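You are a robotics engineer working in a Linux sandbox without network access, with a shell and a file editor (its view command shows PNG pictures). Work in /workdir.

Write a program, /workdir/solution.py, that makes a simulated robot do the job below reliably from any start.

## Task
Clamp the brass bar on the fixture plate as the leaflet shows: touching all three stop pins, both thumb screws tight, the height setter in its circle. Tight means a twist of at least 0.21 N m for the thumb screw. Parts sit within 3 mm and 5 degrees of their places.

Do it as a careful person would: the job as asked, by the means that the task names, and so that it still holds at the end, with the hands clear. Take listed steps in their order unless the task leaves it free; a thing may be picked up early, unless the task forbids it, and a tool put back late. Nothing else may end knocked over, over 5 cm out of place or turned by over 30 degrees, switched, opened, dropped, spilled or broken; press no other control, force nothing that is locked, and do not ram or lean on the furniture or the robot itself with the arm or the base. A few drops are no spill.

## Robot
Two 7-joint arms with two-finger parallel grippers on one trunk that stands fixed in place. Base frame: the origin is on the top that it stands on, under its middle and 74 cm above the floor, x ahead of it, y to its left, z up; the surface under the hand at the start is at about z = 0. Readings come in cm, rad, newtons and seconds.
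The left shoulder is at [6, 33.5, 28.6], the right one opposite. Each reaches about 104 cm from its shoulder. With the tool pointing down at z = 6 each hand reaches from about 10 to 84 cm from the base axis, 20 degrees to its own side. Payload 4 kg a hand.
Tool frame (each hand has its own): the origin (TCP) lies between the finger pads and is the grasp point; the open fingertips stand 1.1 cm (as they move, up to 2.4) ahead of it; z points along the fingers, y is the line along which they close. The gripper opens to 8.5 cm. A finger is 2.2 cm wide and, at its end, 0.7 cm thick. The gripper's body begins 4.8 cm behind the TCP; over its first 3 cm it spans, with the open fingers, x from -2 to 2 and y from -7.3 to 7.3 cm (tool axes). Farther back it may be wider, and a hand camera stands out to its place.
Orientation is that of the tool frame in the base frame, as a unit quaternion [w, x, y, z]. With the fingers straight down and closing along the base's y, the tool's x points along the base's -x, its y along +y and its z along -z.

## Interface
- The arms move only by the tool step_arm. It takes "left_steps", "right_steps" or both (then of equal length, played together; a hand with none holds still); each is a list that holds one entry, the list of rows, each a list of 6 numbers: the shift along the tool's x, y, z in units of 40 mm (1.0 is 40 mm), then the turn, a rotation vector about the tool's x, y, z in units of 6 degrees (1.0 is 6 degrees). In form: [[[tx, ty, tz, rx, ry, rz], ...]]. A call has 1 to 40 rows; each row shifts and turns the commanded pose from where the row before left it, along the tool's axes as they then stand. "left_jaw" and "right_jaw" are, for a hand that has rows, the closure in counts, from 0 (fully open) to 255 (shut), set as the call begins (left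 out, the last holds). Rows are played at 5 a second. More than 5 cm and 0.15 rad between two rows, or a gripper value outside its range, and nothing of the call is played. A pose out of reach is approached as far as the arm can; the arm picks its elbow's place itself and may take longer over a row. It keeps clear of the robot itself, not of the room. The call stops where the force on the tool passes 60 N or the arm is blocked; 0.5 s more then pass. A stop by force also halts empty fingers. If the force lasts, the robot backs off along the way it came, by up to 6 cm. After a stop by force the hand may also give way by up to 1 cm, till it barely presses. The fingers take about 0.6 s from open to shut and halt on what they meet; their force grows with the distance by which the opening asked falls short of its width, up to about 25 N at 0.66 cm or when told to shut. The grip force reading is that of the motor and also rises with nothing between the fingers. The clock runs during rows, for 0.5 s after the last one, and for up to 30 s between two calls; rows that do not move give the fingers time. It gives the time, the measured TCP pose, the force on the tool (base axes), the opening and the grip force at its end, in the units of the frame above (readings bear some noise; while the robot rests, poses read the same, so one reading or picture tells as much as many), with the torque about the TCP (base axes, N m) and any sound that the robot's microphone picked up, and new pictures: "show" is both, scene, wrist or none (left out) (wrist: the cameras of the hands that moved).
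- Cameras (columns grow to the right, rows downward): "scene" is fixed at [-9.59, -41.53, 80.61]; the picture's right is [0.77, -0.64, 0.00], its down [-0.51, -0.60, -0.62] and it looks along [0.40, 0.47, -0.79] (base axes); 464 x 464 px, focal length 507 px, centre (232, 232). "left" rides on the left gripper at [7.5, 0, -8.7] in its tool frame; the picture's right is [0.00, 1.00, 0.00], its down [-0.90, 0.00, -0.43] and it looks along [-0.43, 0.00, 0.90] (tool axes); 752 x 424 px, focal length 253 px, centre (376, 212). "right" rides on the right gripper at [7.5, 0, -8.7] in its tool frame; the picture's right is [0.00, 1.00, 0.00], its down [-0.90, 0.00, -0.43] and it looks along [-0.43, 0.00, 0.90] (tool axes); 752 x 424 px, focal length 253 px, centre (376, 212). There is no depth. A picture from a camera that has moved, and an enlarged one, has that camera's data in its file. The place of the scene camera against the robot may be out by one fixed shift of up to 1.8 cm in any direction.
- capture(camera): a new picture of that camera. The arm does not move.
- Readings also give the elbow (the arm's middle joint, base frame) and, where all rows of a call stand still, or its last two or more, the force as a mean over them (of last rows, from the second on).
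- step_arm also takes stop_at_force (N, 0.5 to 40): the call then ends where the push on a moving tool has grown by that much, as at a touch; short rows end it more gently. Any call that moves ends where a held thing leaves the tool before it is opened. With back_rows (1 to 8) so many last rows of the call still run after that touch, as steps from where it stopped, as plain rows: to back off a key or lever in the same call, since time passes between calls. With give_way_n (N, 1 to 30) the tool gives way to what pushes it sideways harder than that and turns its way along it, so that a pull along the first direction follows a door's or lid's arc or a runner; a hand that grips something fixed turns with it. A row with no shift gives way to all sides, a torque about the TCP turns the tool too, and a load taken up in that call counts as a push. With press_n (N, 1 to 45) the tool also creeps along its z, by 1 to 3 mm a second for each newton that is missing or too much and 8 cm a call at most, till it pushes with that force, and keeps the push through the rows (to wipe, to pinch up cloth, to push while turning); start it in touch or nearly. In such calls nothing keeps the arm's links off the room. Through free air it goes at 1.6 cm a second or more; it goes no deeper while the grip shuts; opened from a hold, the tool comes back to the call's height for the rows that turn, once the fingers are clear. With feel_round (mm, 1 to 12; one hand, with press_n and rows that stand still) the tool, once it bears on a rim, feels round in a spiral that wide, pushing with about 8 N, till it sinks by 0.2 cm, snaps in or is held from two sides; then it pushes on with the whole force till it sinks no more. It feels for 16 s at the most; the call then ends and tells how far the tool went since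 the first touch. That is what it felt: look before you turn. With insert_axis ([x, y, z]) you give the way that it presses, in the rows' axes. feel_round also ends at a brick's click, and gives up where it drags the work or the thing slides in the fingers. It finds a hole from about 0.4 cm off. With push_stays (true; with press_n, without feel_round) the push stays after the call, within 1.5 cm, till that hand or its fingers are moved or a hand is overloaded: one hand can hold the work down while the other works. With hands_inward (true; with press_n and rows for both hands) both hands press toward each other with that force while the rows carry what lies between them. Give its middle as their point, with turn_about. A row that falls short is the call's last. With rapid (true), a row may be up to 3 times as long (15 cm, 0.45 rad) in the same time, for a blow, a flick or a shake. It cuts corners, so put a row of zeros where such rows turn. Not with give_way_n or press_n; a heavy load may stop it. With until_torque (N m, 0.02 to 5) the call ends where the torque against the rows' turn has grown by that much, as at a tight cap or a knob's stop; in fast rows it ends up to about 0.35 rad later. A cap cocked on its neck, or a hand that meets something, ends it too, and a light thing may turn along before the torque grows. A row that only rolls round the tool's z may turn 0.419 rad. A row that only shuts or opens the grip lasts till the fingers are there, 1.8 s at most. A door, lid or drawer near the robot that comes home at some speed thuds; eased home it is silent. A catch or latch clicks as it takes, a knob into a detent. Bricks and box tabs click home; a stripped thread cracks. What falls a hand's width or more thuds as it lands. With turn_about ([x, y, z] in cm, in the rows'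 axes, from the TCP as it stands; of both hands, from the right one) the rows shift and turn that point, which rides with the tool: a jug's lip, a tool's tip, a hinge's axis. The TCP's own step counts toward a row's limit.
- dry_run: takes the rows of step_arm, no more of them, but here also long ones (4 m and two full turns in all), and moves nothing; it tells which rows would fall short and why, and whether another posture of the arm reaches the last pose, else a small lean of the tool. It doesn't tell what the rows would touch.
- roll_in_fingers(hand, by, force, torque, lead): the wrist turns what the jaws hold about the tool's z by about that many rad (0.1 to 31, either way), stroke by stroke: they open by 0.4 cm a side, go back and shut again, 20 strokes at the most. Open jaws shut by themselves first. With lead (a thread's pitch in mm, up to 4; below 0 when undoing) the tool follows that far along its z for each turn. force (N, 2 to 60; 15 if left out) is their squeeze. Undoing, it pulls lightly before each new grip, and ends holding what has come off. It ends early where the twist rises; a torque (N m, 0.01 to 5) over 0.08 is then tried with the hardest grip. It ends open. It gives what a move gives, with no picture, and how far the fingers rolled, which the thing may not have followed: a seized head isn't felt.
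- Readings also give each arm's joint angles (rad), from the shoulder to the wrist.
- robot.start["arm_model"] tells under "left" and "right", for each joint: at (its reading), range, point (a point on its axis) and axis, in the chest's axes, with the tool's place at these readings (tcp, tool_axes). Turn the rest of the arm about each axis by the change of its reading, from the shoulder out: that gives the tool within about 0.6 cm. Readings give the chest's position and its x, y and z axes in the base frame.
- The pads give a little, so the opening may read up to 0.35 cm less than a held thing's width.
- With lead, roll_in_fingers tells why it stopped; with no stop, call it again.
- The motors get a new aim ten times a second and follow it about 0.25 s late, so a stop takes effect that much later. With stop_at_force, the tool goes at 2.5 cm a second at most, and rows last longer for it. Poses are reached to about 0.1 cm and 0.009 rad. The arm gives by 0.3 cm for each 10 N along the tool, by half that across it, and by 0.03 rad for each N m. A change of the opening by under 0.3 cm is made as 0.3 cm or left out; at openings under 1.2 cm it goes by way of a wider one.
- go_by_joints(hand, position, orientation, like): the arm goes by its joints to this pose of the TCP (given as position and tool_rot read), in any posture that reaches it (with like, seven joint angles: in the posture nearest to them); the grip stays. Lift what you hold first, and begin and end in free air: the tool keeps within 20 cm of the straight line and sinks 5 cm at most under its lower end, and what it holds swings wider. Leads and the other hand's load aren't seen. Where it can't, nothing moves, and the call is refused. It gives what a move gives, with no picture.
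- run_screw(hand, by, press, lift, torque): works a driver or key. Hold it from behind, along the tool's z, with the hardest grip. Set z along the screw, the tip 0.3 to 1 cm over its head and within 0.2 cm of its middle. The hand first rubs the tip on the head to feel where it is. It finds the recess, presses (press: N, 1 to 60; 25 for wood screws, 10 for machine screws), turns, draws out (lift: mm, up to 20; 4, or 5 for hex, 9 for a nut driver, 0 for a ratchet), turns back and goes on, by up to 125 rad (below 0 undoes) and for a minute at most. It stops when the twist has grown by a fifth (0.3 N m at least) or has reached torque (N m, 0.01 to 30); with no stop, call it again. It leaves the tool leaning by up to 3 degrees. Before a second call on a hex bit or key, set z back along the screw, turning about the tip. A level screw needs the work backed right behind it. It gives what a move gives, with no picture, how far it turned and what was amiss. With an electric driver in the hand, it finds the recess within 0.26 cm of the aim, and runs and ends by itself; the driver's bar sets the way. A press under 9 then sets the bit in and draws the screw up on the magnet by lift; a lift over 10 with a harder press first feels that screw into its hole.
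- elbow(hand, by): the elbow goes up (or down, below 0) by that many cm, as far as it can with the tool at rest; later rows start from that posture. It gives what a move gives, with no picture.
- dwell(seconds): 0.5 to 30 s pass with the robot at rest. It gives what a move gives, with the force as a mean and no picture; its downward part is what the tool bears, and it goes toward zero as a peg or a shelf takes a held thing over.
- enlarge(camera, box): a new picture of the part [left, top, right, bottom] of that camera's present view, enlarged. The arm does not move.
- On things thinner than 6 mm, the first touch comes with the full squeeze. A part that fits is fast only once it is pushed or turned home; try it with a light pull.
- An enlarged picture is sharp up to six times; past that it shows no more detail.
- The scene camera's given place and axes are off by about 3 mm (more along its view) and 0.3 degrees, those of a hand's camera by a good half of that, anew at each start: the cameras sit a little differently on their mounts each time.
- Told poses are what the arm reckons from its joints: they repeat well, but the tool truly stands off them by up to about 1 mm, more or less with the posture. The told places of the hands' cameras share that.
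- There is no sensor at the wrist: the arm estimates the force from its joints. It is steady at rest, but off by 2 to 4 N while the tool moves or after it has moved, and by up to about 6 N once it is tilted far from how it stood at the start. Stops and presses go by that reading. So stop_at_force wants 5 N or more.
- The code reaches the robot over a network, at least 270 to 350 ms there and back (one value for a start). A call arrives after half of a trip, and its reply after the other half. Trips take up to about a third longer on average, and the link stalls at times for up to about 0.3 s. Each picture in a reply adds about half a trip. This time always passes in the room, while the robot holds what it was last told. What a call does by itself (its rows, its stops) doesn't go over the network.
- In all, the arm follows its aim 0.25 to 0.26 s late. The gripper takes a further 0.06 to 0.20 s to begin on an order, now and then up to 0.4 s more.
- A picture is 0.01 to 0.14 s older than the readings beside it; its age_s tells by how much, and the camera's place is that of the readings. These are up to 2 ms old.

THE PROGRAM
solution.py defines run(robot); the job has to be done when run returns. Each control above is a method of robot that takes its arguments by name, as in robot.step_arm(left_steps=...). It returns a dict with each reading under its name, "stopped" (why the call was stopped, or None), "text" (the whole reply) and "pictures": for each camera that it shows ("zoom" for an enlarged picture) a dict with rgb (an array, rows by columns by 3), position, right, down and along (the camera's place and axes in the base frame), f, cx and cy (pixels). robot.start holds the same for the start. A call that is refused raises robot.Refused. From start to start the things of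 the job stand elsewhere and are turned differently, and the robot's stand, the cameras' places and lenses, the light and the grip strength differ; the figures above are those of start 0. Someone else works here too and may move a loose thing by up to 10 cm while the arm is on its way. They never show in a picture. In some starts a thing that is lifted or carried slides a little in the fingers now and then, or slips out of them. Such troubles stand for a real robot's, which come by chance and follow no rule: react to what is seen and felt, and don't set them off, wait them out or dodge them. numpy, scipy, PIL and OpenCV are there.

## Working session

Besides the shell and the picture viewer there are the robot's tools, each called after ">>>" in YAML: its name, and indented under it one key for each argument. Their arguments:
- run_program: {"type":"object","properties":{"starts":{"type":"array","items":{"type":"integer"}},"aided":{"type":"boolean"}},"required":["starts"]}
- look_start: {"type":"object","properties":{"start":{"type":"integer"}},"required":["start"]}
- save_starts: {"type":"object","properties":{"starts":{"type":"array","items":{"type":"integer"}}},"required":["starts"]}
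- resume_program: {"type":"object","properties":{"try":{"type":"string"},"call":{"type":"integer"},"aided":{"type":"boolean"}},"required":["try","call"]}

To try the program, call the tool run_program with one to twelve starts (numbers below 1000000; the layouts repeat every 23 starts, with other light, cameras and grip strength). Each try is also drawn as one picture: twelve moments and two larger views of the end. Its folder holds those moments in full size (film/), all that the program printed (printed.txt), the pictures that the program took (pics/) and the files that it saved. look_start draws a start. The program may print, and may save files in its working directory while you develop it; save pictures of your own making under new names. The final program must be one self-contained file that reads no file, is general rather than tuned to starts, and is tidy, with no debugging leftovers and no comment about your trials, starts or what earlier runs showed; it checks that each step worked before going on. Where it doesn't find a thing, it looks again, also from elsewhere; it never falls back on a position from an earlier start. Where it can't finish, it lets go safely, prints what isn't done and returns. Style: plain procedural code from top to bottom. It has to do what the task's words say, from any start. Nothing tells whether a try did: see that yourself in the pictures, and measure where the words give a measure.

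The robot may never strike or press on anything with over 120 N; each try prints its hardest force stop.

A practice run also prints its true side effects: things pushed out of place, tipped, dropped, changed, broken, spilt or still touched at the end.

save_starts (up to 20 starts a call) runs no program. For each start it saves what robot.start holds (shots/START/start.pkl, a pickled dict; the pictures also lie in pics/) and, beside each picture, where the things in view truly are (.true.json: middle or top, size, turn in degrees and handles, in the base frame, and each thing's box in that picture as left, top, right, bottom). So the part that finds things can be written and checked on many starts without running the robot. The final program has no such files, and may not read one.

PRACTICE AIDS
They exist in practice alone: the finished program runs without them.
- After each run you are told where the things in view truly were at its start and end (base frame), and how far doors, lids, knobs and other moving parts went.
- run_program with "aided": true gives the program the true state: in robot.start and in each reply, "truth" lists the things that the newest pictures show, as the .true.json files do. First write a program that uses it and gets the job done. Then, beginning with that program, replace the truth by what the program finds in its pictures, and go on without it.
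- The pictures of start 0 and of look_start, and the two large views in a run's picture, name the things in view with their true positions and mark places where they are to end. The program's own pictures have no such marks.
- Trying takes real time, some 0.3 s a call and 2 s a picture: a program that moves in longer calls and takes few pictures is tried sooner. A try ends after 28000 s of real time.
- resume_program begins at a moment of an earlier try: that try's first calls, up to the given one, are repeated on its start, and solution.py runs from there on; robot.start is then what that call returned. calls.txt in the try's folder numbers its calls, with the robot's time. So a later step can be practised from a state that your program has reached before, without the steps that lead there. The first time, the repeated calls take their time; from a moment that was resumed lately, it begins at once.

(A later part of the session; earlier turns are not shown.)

```bash
cd /workdir && ls && wc src/*.py && cat src/00_head.py src/10_geom.py src/20_motion.py
```

```text
__pycache__
build.sh
exp1.py
exp_lib.py
pics
runs
shots
solution.py
src
start0
tools
view
   68   558  3427 src/00_head.py
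  243  1452 10131 src/10_geom.py
  116   631  5096 src/20_motion.py
  115   570  4919 src/30_see.py
  162  1168  8461 src/40_fit.py
  107   805  5834 src/50_survey.py
  247  1642 12503 src/55_parts.py
  217  1613 11709 src/60_plan.py
  311  1707 14483 src/70_handle.py
   31   164  1410 src/90_run.py
 1617 10310 77973 total
"""Clamp the brass bar on the fixture plate, following the leaflet.

Lengths are in cm, angles in rad. A pose is a 4 x 4 matrix in the base frame. A part's pose
lies in its middle, with z pointing up as the part is fitted and x along a bar or a strap.
"""
import itertools

import cv2
import numpy as np
from scipy import ndimage
from scipy.spatial.transform import Rotation

PI = np.pi
UP = np.array([0.0, 0.0, 1.0])

# The robot.
SIDE = {'left': 1, 'right': -1}
UPPER_ARM, FOREARM, WRIST_TO_TCP = 42.08, 31.43, 30.95
JOINT_HIGH = np.array([2.95, 2.1, 2.95, 2.5, 2.95, 1.95, 2.93])
JOINT_LOW = np.array([-2.95, -2.1, -2.95, 0.3, -2.95, -1.95, -2.93])
FULLY_OPEN = 8.5
CAMERA_IN_TOOL = np.array([7.5, 0.0, -8.7])

# Round parts as stacked sections (radius, from z, to z, colour); flat parts as half sizes.
ROUND = {
    'button': [(0.5, -1.1, 0.1, 'steel'), (0.8, 0.1, 1.1, 'red')],
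    'pin': [(0.6, -1.8, 1.8, 'blue')],
    'post': [(0.5, -2.1, -0.9, 'steel'), (0.9, -0.9, 1.3, 'ochre'), (0.41, 1.3, 2.1, 'steel')],
    'screw': [(0.4, -3.05, 0.95, 'steel'), (0.8, 0.95, 1.75, 'steel'), (1.55, 1.75, 3.05, 'black')],
    'setter': [(1.5, -1.0, -0.4, 'green'), (1.3, -0.4, 1.0, 'steel')],
}
FLAT = {'bar': (5.0, 2.5, 0.6), 'strap': (4.3, 1.2, 0.6), 'plate': (6.5, 13.1, 1.0),
        'tray': (8.0, 7.8, 1.1), 'rack': (5.3, 2.25, 2.2)}
COLOUR = {'button': 'red', 'pin': 'blue', 'post': 'ochre', 'bar': 'yellow', 'strap': 'steel',
          'screw': 'black', 'setter': 'green', 'tray': 'wood', 'rack': 'wood'}
WANTED = {'button': 3, 'pin': 3, 'post': 2, 'bar': 1, 'strap': 2, 'screw': 2, 'setter': 1}
# How far from upright each round part can come to rest (degrees).
TILTS = {'button': (0, 90, 76, 180), 'pin': (0, 90), 'post': (0, 90, 180), 'screw': (90, 76, 180), 'setter': (0,)}
# The width that the fingers take, and where along an upright or a flat part their tips go.
WIDTH = {'button': 1.6, 'pin': 1.2, 'post': 1.8, 'bar': 5.0, 'strap': 2.4, 'screw': 3.1, 'setter': 2.6}
HOLD_AT = {'button': (0.2,), 'pin': (0.8,), 'post': (0.0,), 'screw': (1.85,), 'setter': (-0.2,),
           'bar': (0.0, 1.0, -1.0, 2.0, -2.0), 'strap': (1.8, 0.6, 3.0, -1.0, -2.6)}
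HOVER, PLAY = 6.5, 1.0
SINKS = {'button': 1.2, 'pin': 1.5, 'post': 1.2}
# The least score at which a part counts as seen.
SURE = {'button': 0.16, 'pin': 0.2, 'post': 0.12, 'bar': 0.18, 'strap': 0.27, 'screw': 0.09, 'setter': 0.08}
STRAP_HOLES = (3.1, -0.3)
GAP_ALLOWED = 0.05
# The thumb screws: pitch (mm), how far they run down (cm), and the twists asked for (N m).
PITCH, THREAD_RUN, SNUG, TIGHT = 1.25, 0.55, 0.2, 0.27
CELL = 0.25

# The plate's marked holes (x, y from its middle, outer radius of the ring, colour).
PLATE_TOP = 2.0
RINGS = [(1.3, 3.2, 0.97, 'red'), (-1.3, 3.2, 0.97, 'red'), (0.0, -3.5, 0.97, 'red'),
         (3.125, 3.0, 1.065, 'blue'), (3.125, -3.0, 1.065, 'blue'), (-1.5, 5.625, 1.065, 'blue'),
         (0.0, 11.0, 0.97, 'yellow'), (0.0, -11.0, 0.97, 'yellow'),
         (0.0, 7.6, 0.87, 'steel'), (0.0, -7.6, 0.87, 'steel')]
RING_OF = {'button': 'red', 'pin': 'blue', 'post': 'yellow', 'screw': 'steel'}

# Where each hand looks over the bench from: x, y to its own side, yaw and tilt in degrees.
STATIONS = [(32, 12, 180, 10), (20, 8, 195, 25), (34, 12, 270, 10), (36, 12, 0, 15), (36, 34, 0, 15),
            (32, 35, 90, 20), (32, 35, 150, 25)]

# What the program knows: the robot, its last readings, the bench and the parts.
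S = {}


# ---------------------------------------------------------------- poses and solids

def turn(vector):
    return Rotation.from_rotvec(vector).as_matrix()


def frame(position=0, axes=np.eye(3)):
    pose = np.eye(4)
    pose[:3, :3] = axes
    pose[:3, 3] = position
    return pose


def shifted(pose, shift):
    pose = pose.copy()
    pose[..., :3, 3] += shift
    return pose


def carried(pose, points):
    """Points given in a pose's own axes, in the base frame."""
    return np.asarray(points, float) @ pose[:3, :3].T + pose[:3, 3]


def unit(vector):
    return vector / np.maximum(np.linalg.norm(vector, axis=-1, keepdims=True), 1e-9)


def heading(vector):
    return np.arctan2(vector[1], vector[0])


def angle_between(pose, other):
    return Rotation.from_matrix(pose[:3, :3].T @ other[:3, :3]).magnitude()


def hand_axes(yaw, tilt=0.0):
    """Fingers down with the camera toward yaw; tilt swings the fingers toward the camera's side."""
    return turn(yaw * UP) @ turn([0, -tilt, 0]) @ np.diag([1.0, -1.0, -1.0])


def box(pose, half):
    return pose, np.array(half, float), False


def rod(start, end, radius):
    start, end = np.array(start, float), np.array(end, float)
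    z = unit(end - start)
    x = unit(np.cross(z, [0.6, 0.8, 0.01]))
    half = np.array([radius, radius, np.linalg.norm(end - start) / 2])
    return frame((start + end) / 2, np.stack([x, np.cross(z, x), z], 1)), half, True


def part_solids(kind, pose):
    if kind in FLAT:
        return [box(pose, FLAT[kind])]
    return [(pose @ frame((low + high) / 2 * UP), np.array([r, r, (high - low) / 2]), True)
            for r, low, high, _ in ROUND[kind]]


def distance_to(solids, points, cap=12.0):
    """Signed distance from each point to the nearest solid, up to cap."""
    flat = points.reshape(-1, 3)
    nearest = np.full(len(flat), cap)
    middle, spread = (flat.max(0) + flat.min(0)) / 2, np.linalg.norm(np.ptp(flat, axis=0)) / 2
    for pose, half, is_round in nearby(solids, middle, spread + cap):
        local = np.abs((flat - pose[:3, 3]) @ pose[:3, :3])
        near = np.flatnonzero((local[:, 0] < half[0] + cap) & (local[:, 1] < half[1] + cap))
        over = local[near] - half
        if is_round:
            over = np.stack([np.hypot(local[near, 0], local[near, 1]) - half[0], over[:, 2]], 1)
        gap = np.linalg.norm(np.maximum(over, 0), axis=1) + np.minimum(over.max(1), 0)
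        nearest[near] = np.minimum(nearest[near], gap)
    return nearest.reshape(points.shape[:-1])


def nearby(solids, point, within=12.0):
    return [solid for solid in solids
            if np.linalg.norm(np.maximum(np.abs((point - solid[0][:3, 3]) @ solid[0][:3, :3]) - solid[1], 0)) < within]


def ray_depths(solids, eye, rays):
    """How far each ray from the eye runs before it meets a solid, in its own lengths."""
    nearest = np.full(len(rays), np.inf)
    for pose, half, is_round in solids:
        start, ray = (eye - pose[:3, 3]) @ pose[:3, :3], rays @ pose[:3, :3] + 1e-9
        ends = (half - 0.02 - start) / ray, (0.02 - half - start) / ray
        low, high = np.minimum(*ends).T, np.maximum(*ends).T
        enter, leave = np.maximum.reduce(low), np.minimum.reduce(high)
        if is_round:
            a, b = ray[:, 0] ** 2 + ray[:, 1] ** 2, ray[:, :2] @ start[:2]
            root = np.sqrt(np.maximum(b * b - a * (start[:2] @ start[:2] - (half[0] - 0.02) ** 2), 0))
            enter, leave = np.maximum(enter, (-b - root) / a), np.minimum(leave, (-b + root) / a)
        nearest = np.where((leave > np.maximum(enter, 0)) & (enter < nearest), enter, nearest)
    return nearest


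def hidden(solids, points, eye):
    """Which of the points a solid hides from the eye."""
    return ray_depths(solids, eye, points - eye) < 1


# ---------------------------------------------------------------- the arms

def shoulder(hand):
    return np.array([6.0, 33.0 * SIDE[hand], 28.59])


def other(hand):
    return 'left' if hand == 'right' else 'right'


def tool_pose(hand):
    w, x, y, z = S['now'][hand + '_tool_rot']
    return frame(S['now'][hand + '_position'], Rotation.from_quat([x, y, z, w]).as_matrix())


def joints(hand):
    return np.array(S['now'][hand + '_joint angles'], float)


def opening(hand):
    return float(S['now'][hand + '_opening'])


def tip_ahead(width):
    """How far the fingertips stand ahead of the TCP at this opening."""
    return np.sqrt(5.75 ** 2 - (width / 2 - 0.57) ** 2) - 3.3


def euler(order, *angles):
    return Rotation.from_euler(order, np.stack(angles, -1).reshape(-1, len(order))).as_matrix()


def forward(hand, q):
    """Elbows, wrists and tool poses for rows of joint angles."""
    s, q = SIDE[hand], np.atleast_2d(q)
    upper = euler('ZY', -s * q[:, 0], q[:, 1])
    fore = upper @ euler('ZY', s * q[:, 2], q[:, 3])
    elbow = shoulder(hand) + UPPER_ARM * upper[:, :, 2]
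    wrist = elbow + FOREARM * fore[:, :, 2]
    tool = np.tile(np.eye(4), (len(q), 1, 1))
    tool[:, :3, :3] = fore @ euler('ZYZ', s * q[:, 4], q[:, 5], s * q[:, 6]) * [-1, -1, 1]
    tool[:, :3, 3] = wrist + WRIST_TO_TCP * tool[:, :3, 2]
    return elbow, wrist, tool


def posture(hand, poses, like=None):
    """Joint angles, elbow up, for a stack of tool poses, and which of them the arm can take."""
    s = SIDE[hand]
    reach = poses[:, :3, 3] - WRIST_TO_TCP * poses[:, :3, 2] - shoulder(hand)
    cosine = ((reach ** 2).sum(1) - UPPER_ARM ** 2 - FOREARM ** 2) / (2 * UPPER_ARM * FOREARM)
    bend = np.arccos(np.clip(cosine, -1, 1))
    lean = (np.arctan2(np.hypot(reach[:, 0], reach[:, 1]), reach[:, 2])
            - np.arctan2(FOREARM * np.sin(bend), UPPER_ARM + FOREARM * np.cos(bend)))
    swing = np.arctan2(reach[:, 1], reach[:, 0])
    rest = euler('ZY', swing, lean + bend).transpose(0, 2, 1) @ poses[:, :3, :3] * [-1, -1, 1]
    roll = s * np.arctan2(rest[:, 1, 2], rest[:, 0, 2])
    pitch = np.arccos(np.clip(rest[:, 2, 2], -1, 1))
    spin = s * np.arctan2(rest[:, 2, 1], -rest[:, 2, 0])
    flip = np.cos(roll - (0 if like is None else like[..., 4])) < 0
    roll, spin = [(angle + PI * flip + PI) % (2 * PI) - PI for angle in (roll, spin)]
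    q = np.stack([-s * swing, lean, 0 * lean, bend, roll, np.where(flip, -pitch, pitch), spin], 1)
    return q, ((q > JOINT_LOW) & (q < JOINT_HIGH)).all(1) & (pitch > 0.15)


def hand_spheres(width):
    """The hand as spheres in the tool frame: points on the fingers, then the bulk with a margin."""
    tip = tip_ahead(width)
    outline = [(0, 0), (0.7, 0), (1.35, 0.7), (1.35, 1.5), (1.35, 2.5), (1.35, 3.6), (0, 1), (0, 2.2)]
    spheres = []
    for s in (-1, 1):
        spheres += [(x, s * (width / 2 + out), tip - back, 0.0)
                    for out, back in outline for x in (-1.1, -0.55, 0, 0.55, 1.1)]
        spheres += [(0, s * (width / 2 + 1.2), tip - 5.0, 2.0), (0, s * (width / 2 + 1.8), tip - 7.0, 2.4),
                    (0, s * (4.7 + 0.1 * width), -7.5, 2.5), (0, s * 1.5, -7.0, 2.6),
                    (5.5, s * 2.5, -15.5, 4.2)]
    spheres += [(0, 0, -11.5, 4.8), (-3.8, 0, -10.2, 2.7), (-3.8, 0, -12.5, 2.7), (8.3, 0, -10.2, 3.5)]
    spheres += [(0, 0, z, 5.8) for z in (-16, -21, -26, -31)]
    return np.array(spheres)


def hand_solids(pose, width):
    """The fingers and their links as boxes, for what they hide from the camera."""
    tip = tip_ahead(width)
    solids = [box(pose @ frame([0, 0, -7.0]), (2.3, 7.0, 2.0))]
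    for s in (-1, 1):
        solids += [box(pose @ frame([0, s * (width / 2 + 0.8), tip - 1.85]), (1.25, 0.7, 2.0)),
                   box(pose @ frame([0, s * (width / 2 + 1.3), tip - 4.6]), (1.7, 1.3, 1.1)),
                   box(pose @ frame([0, s * (width / 4 + 2.4), tip - 6.6]), (2.1, 2.4, 1.5))]
    return solids


def arm_solids(hand, q=None):
    elbow, wrist, tool = [item[0] for item in forward(hand, joints(hand) if q is None else q)]
    return [rod(shoulder(hand), elbow + 5 * unit(elbow - shoulder(hand)), 6.0), rod(elbow, wrist, 6.0),
            box(tool @ frame([2.5, 0, -16.5]), (8.5, 7.5, 19.5))]


def robot_solids():
    """The columns that carry the arms and the camera mast between them."""
    return ([rod([6, 33 * s, 0], [6, 33 * s, 33], 4.9) for s in (-1, 1)]
            + [rod([0, 0, 0], [0, 0, 8.6], 5.2), rod([-1, 0, 0], [-1, 0, 110], 2.6),
               box(frame([-4, 0, 9.65]), (11.3, 2.9, 1.05))])


def bench_solids(skip=()):
    """Everything on the bench, the table top aside."""
    solids = robot_solids() + [solid for group in S['fixed'].values() for solid in group]
    for part in S['parts']:
        if part is not S['held'] and not any(part is item for item in skip):
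            solids += part_solids(part['kind'], part['pose'])
    return solids


def clearance(hand, q, width, solids, load=None, floor=0.0):
    """The least gap, for each row of joint angles, between arm, hand and load and the room."""
    elbow, wrist, tool = forward(hand, q)
    spheres = hand_spheres(width)
    if load is not None:
        spheres = np.vstack([spheres, load])
    points = spheres[:, :3] @ tool[:, :3, :3].transpose(0, 2, 1) + tool[:, None, :3, 3]
    links = [shoulder(hand) + f * (elbow - shoulder(hand)) for f in (0.45, 0.65, 0.85, 1.0)]
    links += [elbow + f * (wrist - elbow) for f in (0.25, 0.5, 0.75)]
    points = np.concatenate([points, np.stack(links, 1)], 1)
    radii = np.concatenate([spheres[:, 3], np.full(len(links), 7.0)])
    fine = radii == 0
    to_floor = (points[..., 2] - radii - floor - 0.1) * np.where(fine, 15, 1)
    return np.minimum.reduce([distance_to(solids, points[:, fine], 3.0).min(1), to_floor.min(1),
                              (distance_to(solids, points[:, ~fine], 10.0) - radii[~fine]).min(1)])


def load_spheres():
    """The held part as spheres in the tool frame."""
    if S['held'] is None:
        return None
    spheres = []
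    for pose, half, is_round in part_solids(S['held']['kind'], S['grip']):
        corners = [(0, 0, z) for z in (-1, 1)] if is_round else [(x, y, 0) for x in (-1, 0, 1) for y in (-1, 1)]
        spheres += [(*point, half[0] if is_round else half[2]) for point in carried(pose, corners * half)]
    return np.array(spheres)


# ---------------------------------------------------------------- moving

def command(name, **arguments):
    S['now'] = getattr(S['robot'], name)(**arguments)
    return S['now']


def set_jaw(hand, width):
    """Open the fingers to this width; 0 shuts them with their full force."""
    counts = 255 if width == 0 else int(np.clip((8.51 - width) / 0.0335, 0, 255))
    command('step_arm', **{hand + '_steps': [[[0.0] * 6]], hand + '_jaw': counts})


def slide(hand, goal, step=2.0, **options):
    """Move the tool straight to a pose; tells whether it got there."""
    start = tool_pose(hand)
    shift = goal[:3, 3] - start[:3, 3]
    rotation = Rotation.from_matrix(start[:3, :3].T @ goal[:3, :3]).as_rotvec()
    count = int(np.clip(np.ceil(max(np.linalg.norm(shift) / step, np.linalg.norm(rotation) / 0.08)), 1, 40))
    rows = [[*map(float, shift @ start[:3, :3] @ turn(rotation * i / count) / count / 4.0),
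             *map(float, np.degrees(rotation) / count / 6.0)] for i in range(count)]
    reply = command('step_arm', **{hand + '_steps': [rows]}, **options)
    return not reply['stopped'] and np.linalg.norm(tool_pose(hand)[:3, 3] - goal[:3, 3]) < 0.4


def route(hand, goal, banned, detours=0):
    """Postures that lead to the goal posture by clear, direct swings, or None.

    detours is how many scattered postures are tried beside the obvious ones.
    """
    start = joints(hand)
    solids = bench_solids() + arm_solids(other(hand))
    width, load = opening(hand), load_spheres()
    between = np.array([start + f * (goal - start) for f in (0, 0.33, 0.5, 0.67, 1)])
    poses = forward(hand, between)[2]
    nodes = [start, goal]
    for lift in (8, 18):
        q, possible = posture(hand, shifted(poses, lift * UP), between)
        nodes += list(q[possible])
    for x, y in ((32, 14), (36, 34)):
        home = posture(hand, frame([x, y * SIDE[hand], 27], hand_axes(0))[None])[0][0]
        nodes += [np.append(home[:6], spin) for spin in between[::2, 6]]
    if detours:
        q = np.linspace(start, goal, 400) + np.random.default_rng(0).normal(0, 0.3, (400, 7)) * [1, 1, 0, 1, 1, 1, 1]
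        q = q[((q > JOINT_LOW) & (q < JOINT_HIGH)).all(1)]
        tools = forward(hand, q)[2]
        q = q[(tools[:, 2, 3] < 40) & (tools[:, 2, 2] < -0.3) & (clearance(hand, q, width, solids, load) > 2.5)]
        nodes += list(q[::len(q) // detours + 1])
    gaps = np.minimum(clearance(hand, np.array(nodes), width, solids, load), 1.5)

    def is_clear(a, b):
        count = int(np.abs(nodes[b] - nodes[a]).max() / 0.05) + 8
        q = np.linspace(nodes[a], nodes[b], count)
        track = forward(hand, q)[2][:, :3, 3]
        astray = np.linalg.norm(track - np.linspace(track[0], track[-1], count), axis=1).max()
        needed = min([1.5] + [gaps[i] - 0.15 for i in (a, b) if i < 2])
        return (astray < 16 and track[:, 2].min() > min(track[0, 2], track[-1, 2]) - 2.5
                and clearance(hand, q, width, solids, load).min() >= needed)

    queue, reached = [(0.0, [0])], set()
    while queue:
        queue.sort(reverse=True)
        cost, path = queue.pop()
        if path[-1] in reached or (len(path) > 1 and not is_clear(*path[-2:])):
            continue
        if path[-1] == 1:
            return [nodes[i] for i in path[1:]]
        reached.add(path[-1])
        queue += [(cost + 1.2 + np.abs(node - nodes[path[-1]]).max(), path + [i])
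                  for i, node in enumerate(nodes) if i not in reached
                  and not (len(path) == 1 and any(np.allclose(node, q, atol=0.02) for q in banned))]
    return None


def swing_to(hand, goal):
    """Bring the tool to a pose in free air, by the joints; tells whether it got there."""
    q, possible = posture(hand, goal[None])
    if not possible[0]:
        return False
    banned = []
    for _ in range(5):
        if np.abs(joints(hand) - q[0]).max() < 0.02:
            return True
        path = route(hand, q[0], banned) or route(hand, q[0], banned, 30)
        if path is None:
            return False
        for node in path:
            pose = forward(hand, node)[2][0]
            x, y, z, w = map(float, Rotation.from_matrix(pose[:3, :3]).as_quat())
            try:
                reply = command('go_by_joints', hand=hand, position=[*map(float, pose[:3, 3])],
                                orientation=[w, x, y, z], like=[*map(float, node)])
            except S['robot'].Refused:
                banned.append(node)
                break
            if reply['stopped']:
                return False
        else:
            return np.linalg.norm(tool_pose(hand)[:3, 3] - goal[:3, 3]) < 0.5
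    return False


def rest_pose(hand):
    if hand == 'left':
        return frame([30, 50, 36], hand_axes(0))
    return frame([33, np.clip(S['bench'][0][1] + 9, -52, -39), 38], hand_axes(0))


def go_to(hand, goal):
    """Swing one hand to a pose once the other one is out of the way."""
    idle = other(hand)
    if np.linalg.norm(tool_pose(idle)[:3, 3] - rest_pose(idle)[:3, 3]) > 2:
        swing_to(idle, rest_pose(idle))
    return swing_to(hand, goal)
```

```bash
cd /workdir && cat src/30_see.py src/40_fit.py src/50_survey.py
```

```text
# ---------------------------------------------------------------- pictures

def nominal_mount():
    """The hand camera in the tool frame: x to the picture's right, y down it, z along the view."""
    return frame(CAMERA_IN_TOOL, np.array([[0, -0.9026, -0.4305], [1, 0, 0], [0, -0.4305, 0.9026]]))


def camera(view):
    return view['tool'] @ S['mount'][view['hand']]


def as_view(hand, picture):
    tool = tool_pose(hand)
    return {'hand': hand, 'tool': tool, 'rgb': np.ascontiguousarray(picture['rgb'], np.uint8),
            'f': float(picture['f']), 'centre': np.array([picture['cx'], picture['cy']], float),
            'screens': hand_solids(tool, opening(hand)) + arm_solids(other(hand))}


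def wide_view(hand):
    return as_view(hand, S['robot'].capture(camera=hand)['pictures'][hand])


def close_view(hand, points, margin):
    """An enlarged picture that takes in these points and a margin (cm) round them."""
    lens = as_view(hand, S['robot'].start['pictures'][hand])
    whole = np.array(lens['rgb'].shape[1::-1])
    spots = pixels(lens, np.vstack([np.array(points) + margin * side * camera(lens)[:3, axis]
                                    for side in (-1, 1) for axis in (0, 1)]))
    size = np.clip(np.ptp(spots, axis=0) / whole, 0.2, 1).max() * whole
    corner = np.clip((spots.min(0) + spots.max(0) - size) / 2, 0, whole - size)
    reply = S['robot'].enlarge(camera=hand, box=[int(v) for v in (*corner, *(corner + size))])
    return as_view(hand, reply['pictures']['zoom'])


def pixels(view, points):
    pose = camera(view)
    local = (points - pose[:3, 3]) @ pose[:3, :3]
    return view['centre'] + view['f'] * local[..., :2] / np.maximum(local[..., 2:], 0.01)


def in_picture(view, spots, border=2):
    return ((spots > border) & (spots < np.array(view['rgb'].shape[1::-1]) - border)).all(-1)


def shades(view, spots):
    """Log colours at a grid of picture spots, the bench top being neutral."""
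    spots = np.clip(spots - 0.5, -5, 5000).astype(np.float32)
    colours = cv2.remap(view['rgb'], spots, None, cv2.INTER_LINEAR, borderMode=cv2.BORDER_REPLICATE)
    return np.log(colours + np.float32(6)) - S['white'][view['hand']]


def balance_white(hand, views):
    """The commonest colour in a hand's pictures is that of the bench top."""
    colours = np.concatenate([view['rgb'][:230:4, 150:600:4].reshape(-1, 3)
                              for view in views if view['hand'] == hand])
    colours = np.log(colours + 6.0)
    tints = colours - colours[:, 1:2]
    common = np.median(tints, 0)
    for _ in range(3):
        alike = np.abs(tints - common).max(1) < 0.06
        common = np.median(tints[alike], 0)
    S['white'][hand] = (common + np.median(colours[alike, 1])).astype(np.float32)


def ramp(value, low, high):
    return np.clip((value - low) / (high - low), 0, 1)


def likeness(colour, shade):
    """From 0 to 1, how much log colours look like the named colour."""
    warm, cold = shade[..., 0] - shade[..., 1], shade[..., 2] - shade[..., 1]
    if colour == 'red':
        return ramp(warm + np.minimum(cold, 0), 0.17, 0.55)
    if colour == 'blue':
        return ramp(cold - warm, 0.25, 0.65)
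    if colour == 'yellow':
        return ramp(-cold - warm, 0.17, 0.34) * ramp(warm, -0.05, 0.05)
    if colour == 'ochre':
        return ramp(-cold - warm, 0.35, 0.6) * ramp(warm, -0.05, 0.05)
    if colour == 'green':
        return ramp(-warm, 0.06, 0.25) * ramp(-cold, 0.0, 0.12)
    if colour == 'wood':
        return ramp(warm, 0.1, 0.18) * ramp(-cold, 0.15, 0.25) * ramp(-cold - warm, 0.3, 0.2)
    neutral = ramp(np.maximum(np.abs(warm), np.abs(cold)), 0.3, 0.15)
    return neutral * ramp(shade[..., 1], -0.35, -0.75) if colour == 'black' else neutral


def map_grid(low, high, cell):
    return np.stack(np.meshgrid(*[np.arange(a, b, cell) for a, b in zip(low, high)], indexing='ij'), -1)


def tall_solids():
    return robot_solids() + S['fixed'].get('leaflet', []) + S['fixed'].get('walls', [])


def overhead(views, grid, height, feature):
    """Lay each picture on a level plane and average a feature of it over the pictures."""
    points = np.dstack([grid, np.full(grid.shape[:2], height)])
    coarse = points[::3, ::3]
    total, count = 0, np.zeros(grid.shape[:2], np.float32)
    for view in views:
        spots = pixels(view, points)
        seen = in_picture(view, spots[::3, ::3], 4)
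        if not seen.any():
            continue
        eye = camera(view)[:3, 3]
        below = eye + (coarse[seen] - eye) * eye[2] / max(eye[2] - height, 0.1)
        seen[seen] = ~hidden(view['screens'] + tall_solids(), below, eye)
        seen = ndimage.binary_erosion(seen, border_value=1).repeat(3, 0).repeat(3, 1)
        seen = seen[:grid.shape[0], :grid.shape[1]]
        total = total + np.atleast_3d(feature(shades(view, spots))) * seen[..., None]
        count += seen
    return total / np.maximum(count, 1)[..., None], count


# ---------------------------------------------------------------- fitting shapes to edges

def circle(centre, radius, colour, angles=None):
    """Edge samples round a level circle: points, tangents, a point on the inner side, colours."""
    if angles is None:
        angles = np.arange(0, 2 * PI, PI / 14)
    out = np.stack([np.cos(angles), np.sin(angles), 0 * angles], 1)
    return centre + radius * out, np.cross(UP, out), centre + 0 * out, [colour] * len(out)


def line(start, end, inner, colour, spacing):
    count = max(2, int(np.linalg.norm(end - start) / spacing))
    points = start + np.outer((np.arange(count) + 0.5) / count, end - start)
    return points, unit(end - start) + 0 * points, inner + 0 * points, [colour] * count


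def outline(kind, eye):
    """The edges of a shape that face an eye, all in the shape's own axes."""
    pieces = []
    if kind == 'plate':
        pieces = [circle(np.array([x, y, FLAT[kind][2]]), r, colour) for x, y, r, colour in RINGS]
    elif kind in FLAT:
        half = np.array(FLAT[kind]) - (0.04 if kind == 'strap' else 0)
        for axis in range(3):
            for a, b in ((-1, -1), (-1, 1), (1, -1), (1, 1)):
                middle = np.roll([0, a, b], axis) * half
                along = np.roll([1, 0, 0], axis) * half
                if (np.sign(middle) * (eye - middle) > 0).any() and middle[2] >= 0:
                    pieces.append(line(middle - along, middle + along, 0.6 * middle, COLOUR[kind], 0.25))
        if kind == 'strap':
            pieces += [circle(np.array([x, 0, half[2] - 0.08]), 0.46, 'steel') for x in STRAP_HOLES]
    else:
        aside = np.hypot(eye[0], eye[1])
        for r, low, high, colour in ROUND[kind]:
            inner = (low + high) / 2 * UP
            spread = np.arccos(min(r / max(aside, 1e-6), 1))
            for angle in heading(eye) + np.array([-spread, spread]):
                rim = r * np.array([np.cos(angle), np.sin(angle), 0])
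                if aside > 2 * r:
                    pieces.append(line(rim + low * UP, rim + high * UP, inner, colour, 0.13))
            angles = np.arange(-PI, PI, 0.15 / r)
            for z, faces_eye in ((low, eye[2] < low), (high, eye[2] > high)):
                kept = angles[faces_eye | (np.abs(angles) < spread)]
                points, tangents, _, colours = circle(z * UP, r - 0.03, colour, kept + heading(eye))
                pieces.append((points, tangents, inner + 0 * points, colours))
    return [np.concatenate(column) for column in zip(*pieces)]


def visible_edges(kind, pose, view, screens):
    """The edge samples of a shape that a picture can show, in the shape's own axes."""
    eye = camera(view)[:3, 3]
    edges = outline(kind, (eye - pose[:3, 3]) @ pose[:3, :3])
    points = carried(pose, edges[0])
    shown = in_picture(view, pixels(view, points), 4)
    own = [] if kind in FLAT else part_solids(kind, pose)
    shown &= ~hidden(nearby(screens, pose[:3, 3]) + own + view['screens'], points + 0.05 * unit(eye - points), eye)
    return [column[shown] for column in edges]


def edge_misses(edges, pose, view, reach):
    """Look across each edge sample for the picture's edge, up to reach (cm) either way.

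    Gives the samples' places, the direction across each, the miss along it (cm), how strong
    the edge found is, and how strong an edge lies on the sample itself.
    """
    lens = camera(view)
    points, inner = carried(pose, edges[0]), carried(pose, edges[2])
    spots = pixels(view, points)
    along = unit(pixels(view, points + 0.01 * edges[1] @ pose[:3, :3].T) - spots)
    normal = along[:, ::-1] * [1, -1]
    normal *= np.where((normal * (spots - pixels(view, inner))).sum(1) < 0, -1, 1)[:, None]
    scale = view['f'] / np.maximum((points - lens[:3, 3]) @ lens[:3, 2], 1)
    step = np.maximum(reach * scale / 10, 0.4)
    gap = int(np.clip(np.round(max(1.3, 0.035 * scale.mean()) / step.mean()), 1, 5))
    offsets = np.arange(-10 - gap, 11 + gap)
    profile = shades(view, spots[:, None] + (step[:, None] * offsets)[..., None] * normal[:, None])
    alike = np.zeros(profile.shape[:2])
    for colour in set(edges[3]):
        alike[edges[3] == colour] = likeness(colour, profile[edges[3] == colour])
    change = np.linalg.norm(profile[:, 2 * gap:] - profile[:, :-2 * gap], axis=2)
    strength = change / (change + 0.35) * (0.15 + 0.85 * alike[:, :-2 * gap]) * (1 - 0.4 * alike[:, 2 * gap:])
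    favoured = strength * np.exp(-(np.arange(-10, 11) / 11) ** 2)
    rows, best = np.arange(len(points)), favoured.argmax(1)
    window = np.clip(best[:, None] + np.arange(-gap - 1, gap + 2), 0, 20)
    peak = change[rows[:, None], window] ** 3 + 1e-9
    miss = ((peak * window).sum(1) / peak.sum(1) - 10) * step / scale
    slant = (normal * (spots - view['centre'])).sum(1) / view['f']
    across = np.column_stack([normal, -slant]) @ lens[:3, :3].T
    return points, across, miss, strength[rows, best], strength[:, 9:12].max(1)


def edge_weights(miss, strength, reach):
    noise = 0.012 + 0.15 * reach
    weights = strength / (1 + (miss / (0.02 + 0.4 * reach)) ** 2) ** 2
    return weights * min(1.0, 60 / len(miss)) / noise ** 2


def motion_rows(points, across, centre, axes):
    """How the edges move with a shift along, and a turn about, each of the axes at a centre."""
    return np.hstack([across @ axes, np.cross(points - centre, across) @ axes])


def nudged(pose, change, centre, axes):
    rotation = turn(axes @ change[3:])
    return frame(centre + axes @ change[:3] + rotation @ (pose[:3, 3] - centre), rotation @ pose[:3, :3])


def fit(kind, pose, views, doubt, reaches, screens=(), axes=np.eye(3), pivot=None):
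    """Move a shape onto the pictures' edges; gives the pose and how well it then agrees (0 to 1).

    doubt is how far the first pose may be off: shifts along the axes, then turns about them.
    """
    pivot = pose[:3, 3] if pivot is None else pivot
    stiffness = np.diag(1 / np.square(doubt))
    moved = np.zeros(6)
    for reach in reaches:
        if reach == reaches[0] or reach == reaches[len(reaches) // 2]:
            seen = [(view, visible_edges(kind, pose, view, screens)) for view in views]
            seen = [(view, edges) for view, edges in seen if len(edges[0]) >= 12]
        if not seen:
            return pose, 0.0
        matrix, pull, agreement = stiffness.copy(), -stiffness @ moved, []
        for view, edges in seen:
            points, across, miss, strength, here = edge_misses(edges, pose, view, reach)
            rows = motion_rows(points, across, pivot + axes @ moved[:3], axes)
            weights = edge_weights(miss, strength, reach)
            matrix += rows.T @ (rows * weights[:, None])
            pull += rows.T @ (weights * miss)
            agreement.append(here)
        change = np.linalg.solve(matrix, pull)
        pose = nudged(pose, change, pivot + axes @ moved[:3], axes)
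        moved += change
    return pose, float(np.concatenate(agreement).mean())


def calibrate(views):
    """Fit the plate, and each camera's place on its hand, to the rings in many pictures."""
    doubt = np.array([1, 1, 1e-3, 1e-4, 1e-4, 0.1] + 2 * [0.15, 0.15, 0.15, 0.003, 0.003, 0.003])
    moved = np.zeros(18)
    seen = [(view, visible_edges('plate', S['plate'], view, tall_solids())) for view in views]
    for reach in (0.4, 0.3, 0.2, 0.15, 0.1, 0.1):
        matrix = np.diag(doubt ** -2)
        pull = -matrix @ moved
        for view, edges in seen:
            if len(edges[0]) < 60:
                continue
            points, across, miss, strength, _ = edge_misses(edges, S['plate'], view, reach)
            lens, first = camera(view), 6 if view['hand'] == 'left' else 12
            rows = np.zeros((len(miss), 18))
            rows[:, :6] = motion_rows(points, across, S['plate'][:3, 3], np.eye(3))
            rows[:, first:first + 6] = -motion_rows(points, across, lens[:3, 3], lens[:3, :3])
            weights = edge_weights(miss, strength, reach) * 0.1 * min(view['f'] / 500, 1) ** 2
            matrix += rows.T @ (rows * weights[:, None])
            pull += rows.T @ (weights * miss)
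        change = np.linalg.solve(matrix, pull)
        moved += change
        S['plate'] = nudged(S['plate'], change[:6], S['plate'][:3, 3], np.eye(3))
        for hand, part in (('left', change[6:12]), ('right', change[12:])):
            S['mount'][hand] = S['mount'][hand] @ frame(part[:3], turn(part[3:]))
    S['fixed']['plate'] = part_solids('plate', S['plate'])


# ---------------------------------------------------------------- finding things

def match(layers, template, yaws):
    """Slide and turn a template of points (x, y, layer) over maps; best score and yaw by cell."""
    best, best_yaw = -np.inf, 0.0
    for yaw in yaws:
        maps = layers(yaw)
        steps = np.round(np.array(template)[:, :2] @ turn(yaw * UP)[:2, :2].T / CELL).astype(int)
        pad = np.abs(steps).max()
        rows, columns = maps[0].shape
        maps = [np.pad(layer.astype(np.float32), pad) for layer in maps]
        total = sum(maps[point[2]][pad + i:pad + i + rows, pad + j:pad + j + columns]
                    for (i, j), point in zip(steps, template)) / len(template)
        best_yaw = np.where(total > best, yaw, best_yaw)
        best = np.maximum(best, total)
    return best, best_yaw


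def peaks(score, apart, least, most):
    """Cells of the highest scores that lie apart."""
    score, found = score.copy(), []
    reach = int(apart / CELL)
    while len(found) < most and score.max() > least:
        i, j = np.unravel_index(score.argmax(), score.shape)
        found.append((i, j))
        score[max(i - reach, 0):i + reach + 1, max(j - reach, 0):j + reach + 1] = -np.inf
    return found


def rim_points(half, inset, layer, end_layer=None):
    x, y = half[0] - inset, half[1] - inset
    sides = [(u, s * y, layer) for u in np.linspace(-x, x, int(2 * x) + 2)[1:-1] for s in (-1, 1)]
    return sides + [(s * x, v, layer if end_layer is None else end_layer)
                    for v in np.linspace(-y, y, int(2 * y) + 3)[1:-1] for s in (-1, 1)]


def find_block(kind, layer, grid, middle):
    """The pose of the rectangle of this kind that a map of its colour shows best, and its score."""
    template = rim_points(FLAT[kind], 0.5, 0) + rim_points(FLAT[kind], -0.5, 1)
    score, yaw = match(lambda _: [layer, 1 - layer], template, np.radians(np.arange(-90, 90, 6)))
    cell = np.unravel_index(score.argmax(), score.shape)
    return frame([*grid[cell], middle], turn(yaw[cell] * UP)), score[cell]


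def measure_room(views):
    """Find the walls, the bench's rear edge and the leaflet: all are warmer in tint than the top."""
    grid = map_grid((-20, -90), (85, 70), CELL)
    S['fixed'] = {}
    tint, count = overhead(views, grid, 0, lambda shade: shade[..., 0] - shade[..., 2])
    tint, xs, ys = np.where(count > 0, tint[..., 0], 1.0), grid[:, 0, 0], grid[0, :, 1]
    off_x = np.percentile(tint[:, (ys > -50) & (ys < 50)], 15, axis=1) > 0.05
    off_y = np.percentile(tint[(xs > 12) & (xs < 58)], 25, axis=0) > 0.05
    warm = ramp(tint, 0.03, 0.09)
    front, rear = xs[off_x & (xs > 50)].min(initial=85), xs[off_x & (xs < 0)].max(initial=-20)
    right = ys[off_y & (ys < -45)].max(initial=-90)
    template = [(x, y, int(x < 0)) for y in np.arange(-20.5, 21, 1.0) for x in (-0.6, 0.6)]
    template += [(x, s * y, int(y > 21)) for s in (-1, 1) for x in (0.4, 0.8, 1.2, 1.6) for y in (20.4, 22.2)]
    score, yaw = match(lambda _: [warm, 1 - warm], template, np.radians(np.arange(-20, 20.5, 1)))
    score[(xs < 30) | (xs > front - 10)] = 0
    score[:, ys > 40] = 0
    cell = np.unravel_index(score.argmax(), score.shape)
    foot = frame([*grid[cell], 0], turn(yaw[cell] * UP))
    S['fixed'] = {
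        'walls': [box(frame([front + 49.5, 0, 0]), (50, 300, 300)), box(frame([0, right - 49.5, 0]), (300, 50, 300))],
        'leaflet': [box(foot @ frame([0, 0, 0], turn([0, 0.46, 0])) @ frame([6.8, 0, 15]), (7, 21.5, 15.5)),
                    box(foot @ frame([9.7, 0, 0]), (10, 21.5, 1))]}
    S['bench'] = np.array([rear + 0.5, right + 1]), np.array([front - 1, 70])


def find_fixtures(views):
    """Find the plate by its rings, then the wooden tray and rack; tells whether the plate was seen."""
    grid = map_grid(*S['bench'], CELL)
    colours = ['red', 'blue', 'yellow', 'wood', 'black']
    maps = overhead(views, grid, PLATE_TOP, lambda shade: np.dstack([likeness(c, shade) for c in colours]))[0]
    layers = [ndimage.gaussian_filter(maps[..., i], 0.4 / CELL) * 2 for i in range(3)] + [maps[..., 4]]
    template = [(x, y, colours.index(colour)) for x, y, _, colour in RINGS if colour in colours]
    template += [(x, y, 3) for x in (-4, 4) for y in (-9, 9)]
    score, yaw = match(lambda _: layers, template, np.radians(np.arange(-180, 180, 4)))
    cell = np.unravel_index(score.argmax(), score.shape)
    plate = frame([*grid[cell], PLATE_TOP / 2], turn(yaw[cell] * UP))
    S['plate'], agreement = fit('plate', plate, nearest_views(views, plate[:3, 3], 6),
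                                (1, 1, 0.02, 1e-4, 1e-4, 0.1), (0.6, 0.4, 0.3, 0.2, 0.15))
    if agreement < 0.2:
        return False
    calibrate(views)
    S['bench'][1][1] = min(70, S['plate'][1, 3] + 54)
    S['fixed']['next place'] = [box(frame([50, S['bench'][1][1] + 50, 0]), (100, 50, 27))]
    wood = maps[..., 3]
    for kind in ('tray', 'rack'):
        if kind == 'rack':
            wood = overhead(views, grid, 2 * FLAT[kind][2], lambda shade: likeness('wood', shade))[0][..., 0]
            wood[distance_to(S['fixed'].get('tray', []), np.dstack([grid, 0 * wood])) < 4] = 0
        pose, score = find_block(kind, wood, grid, FLAT[kind][2])
        if score > 0.65:
            pose = fit(kind, pose, nearest_views(views, pose[:3, 3], 4), (1, 1, 0.01, 1e-4, 1e-4, 0.1),
                       (0.7, 0.5, 0.3, 0.2))[0]
            S['fixed'][kind] = part_solids(kind, pose)
    return True


def nearest_views(views, point, most):
    """The pictures that show a point largest."""
    showing = [view for view in views if in_picture(view, pixels(view, point), 12)
               and not hidden(view['screens'] + tall_solids(), point[None], camera(view)[:3, 3])[0]]
    return sorted(showing, key=lambda view: np.linalg.norm(camera(view)[:3, 3] - point) / view['f'])[:most]
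```

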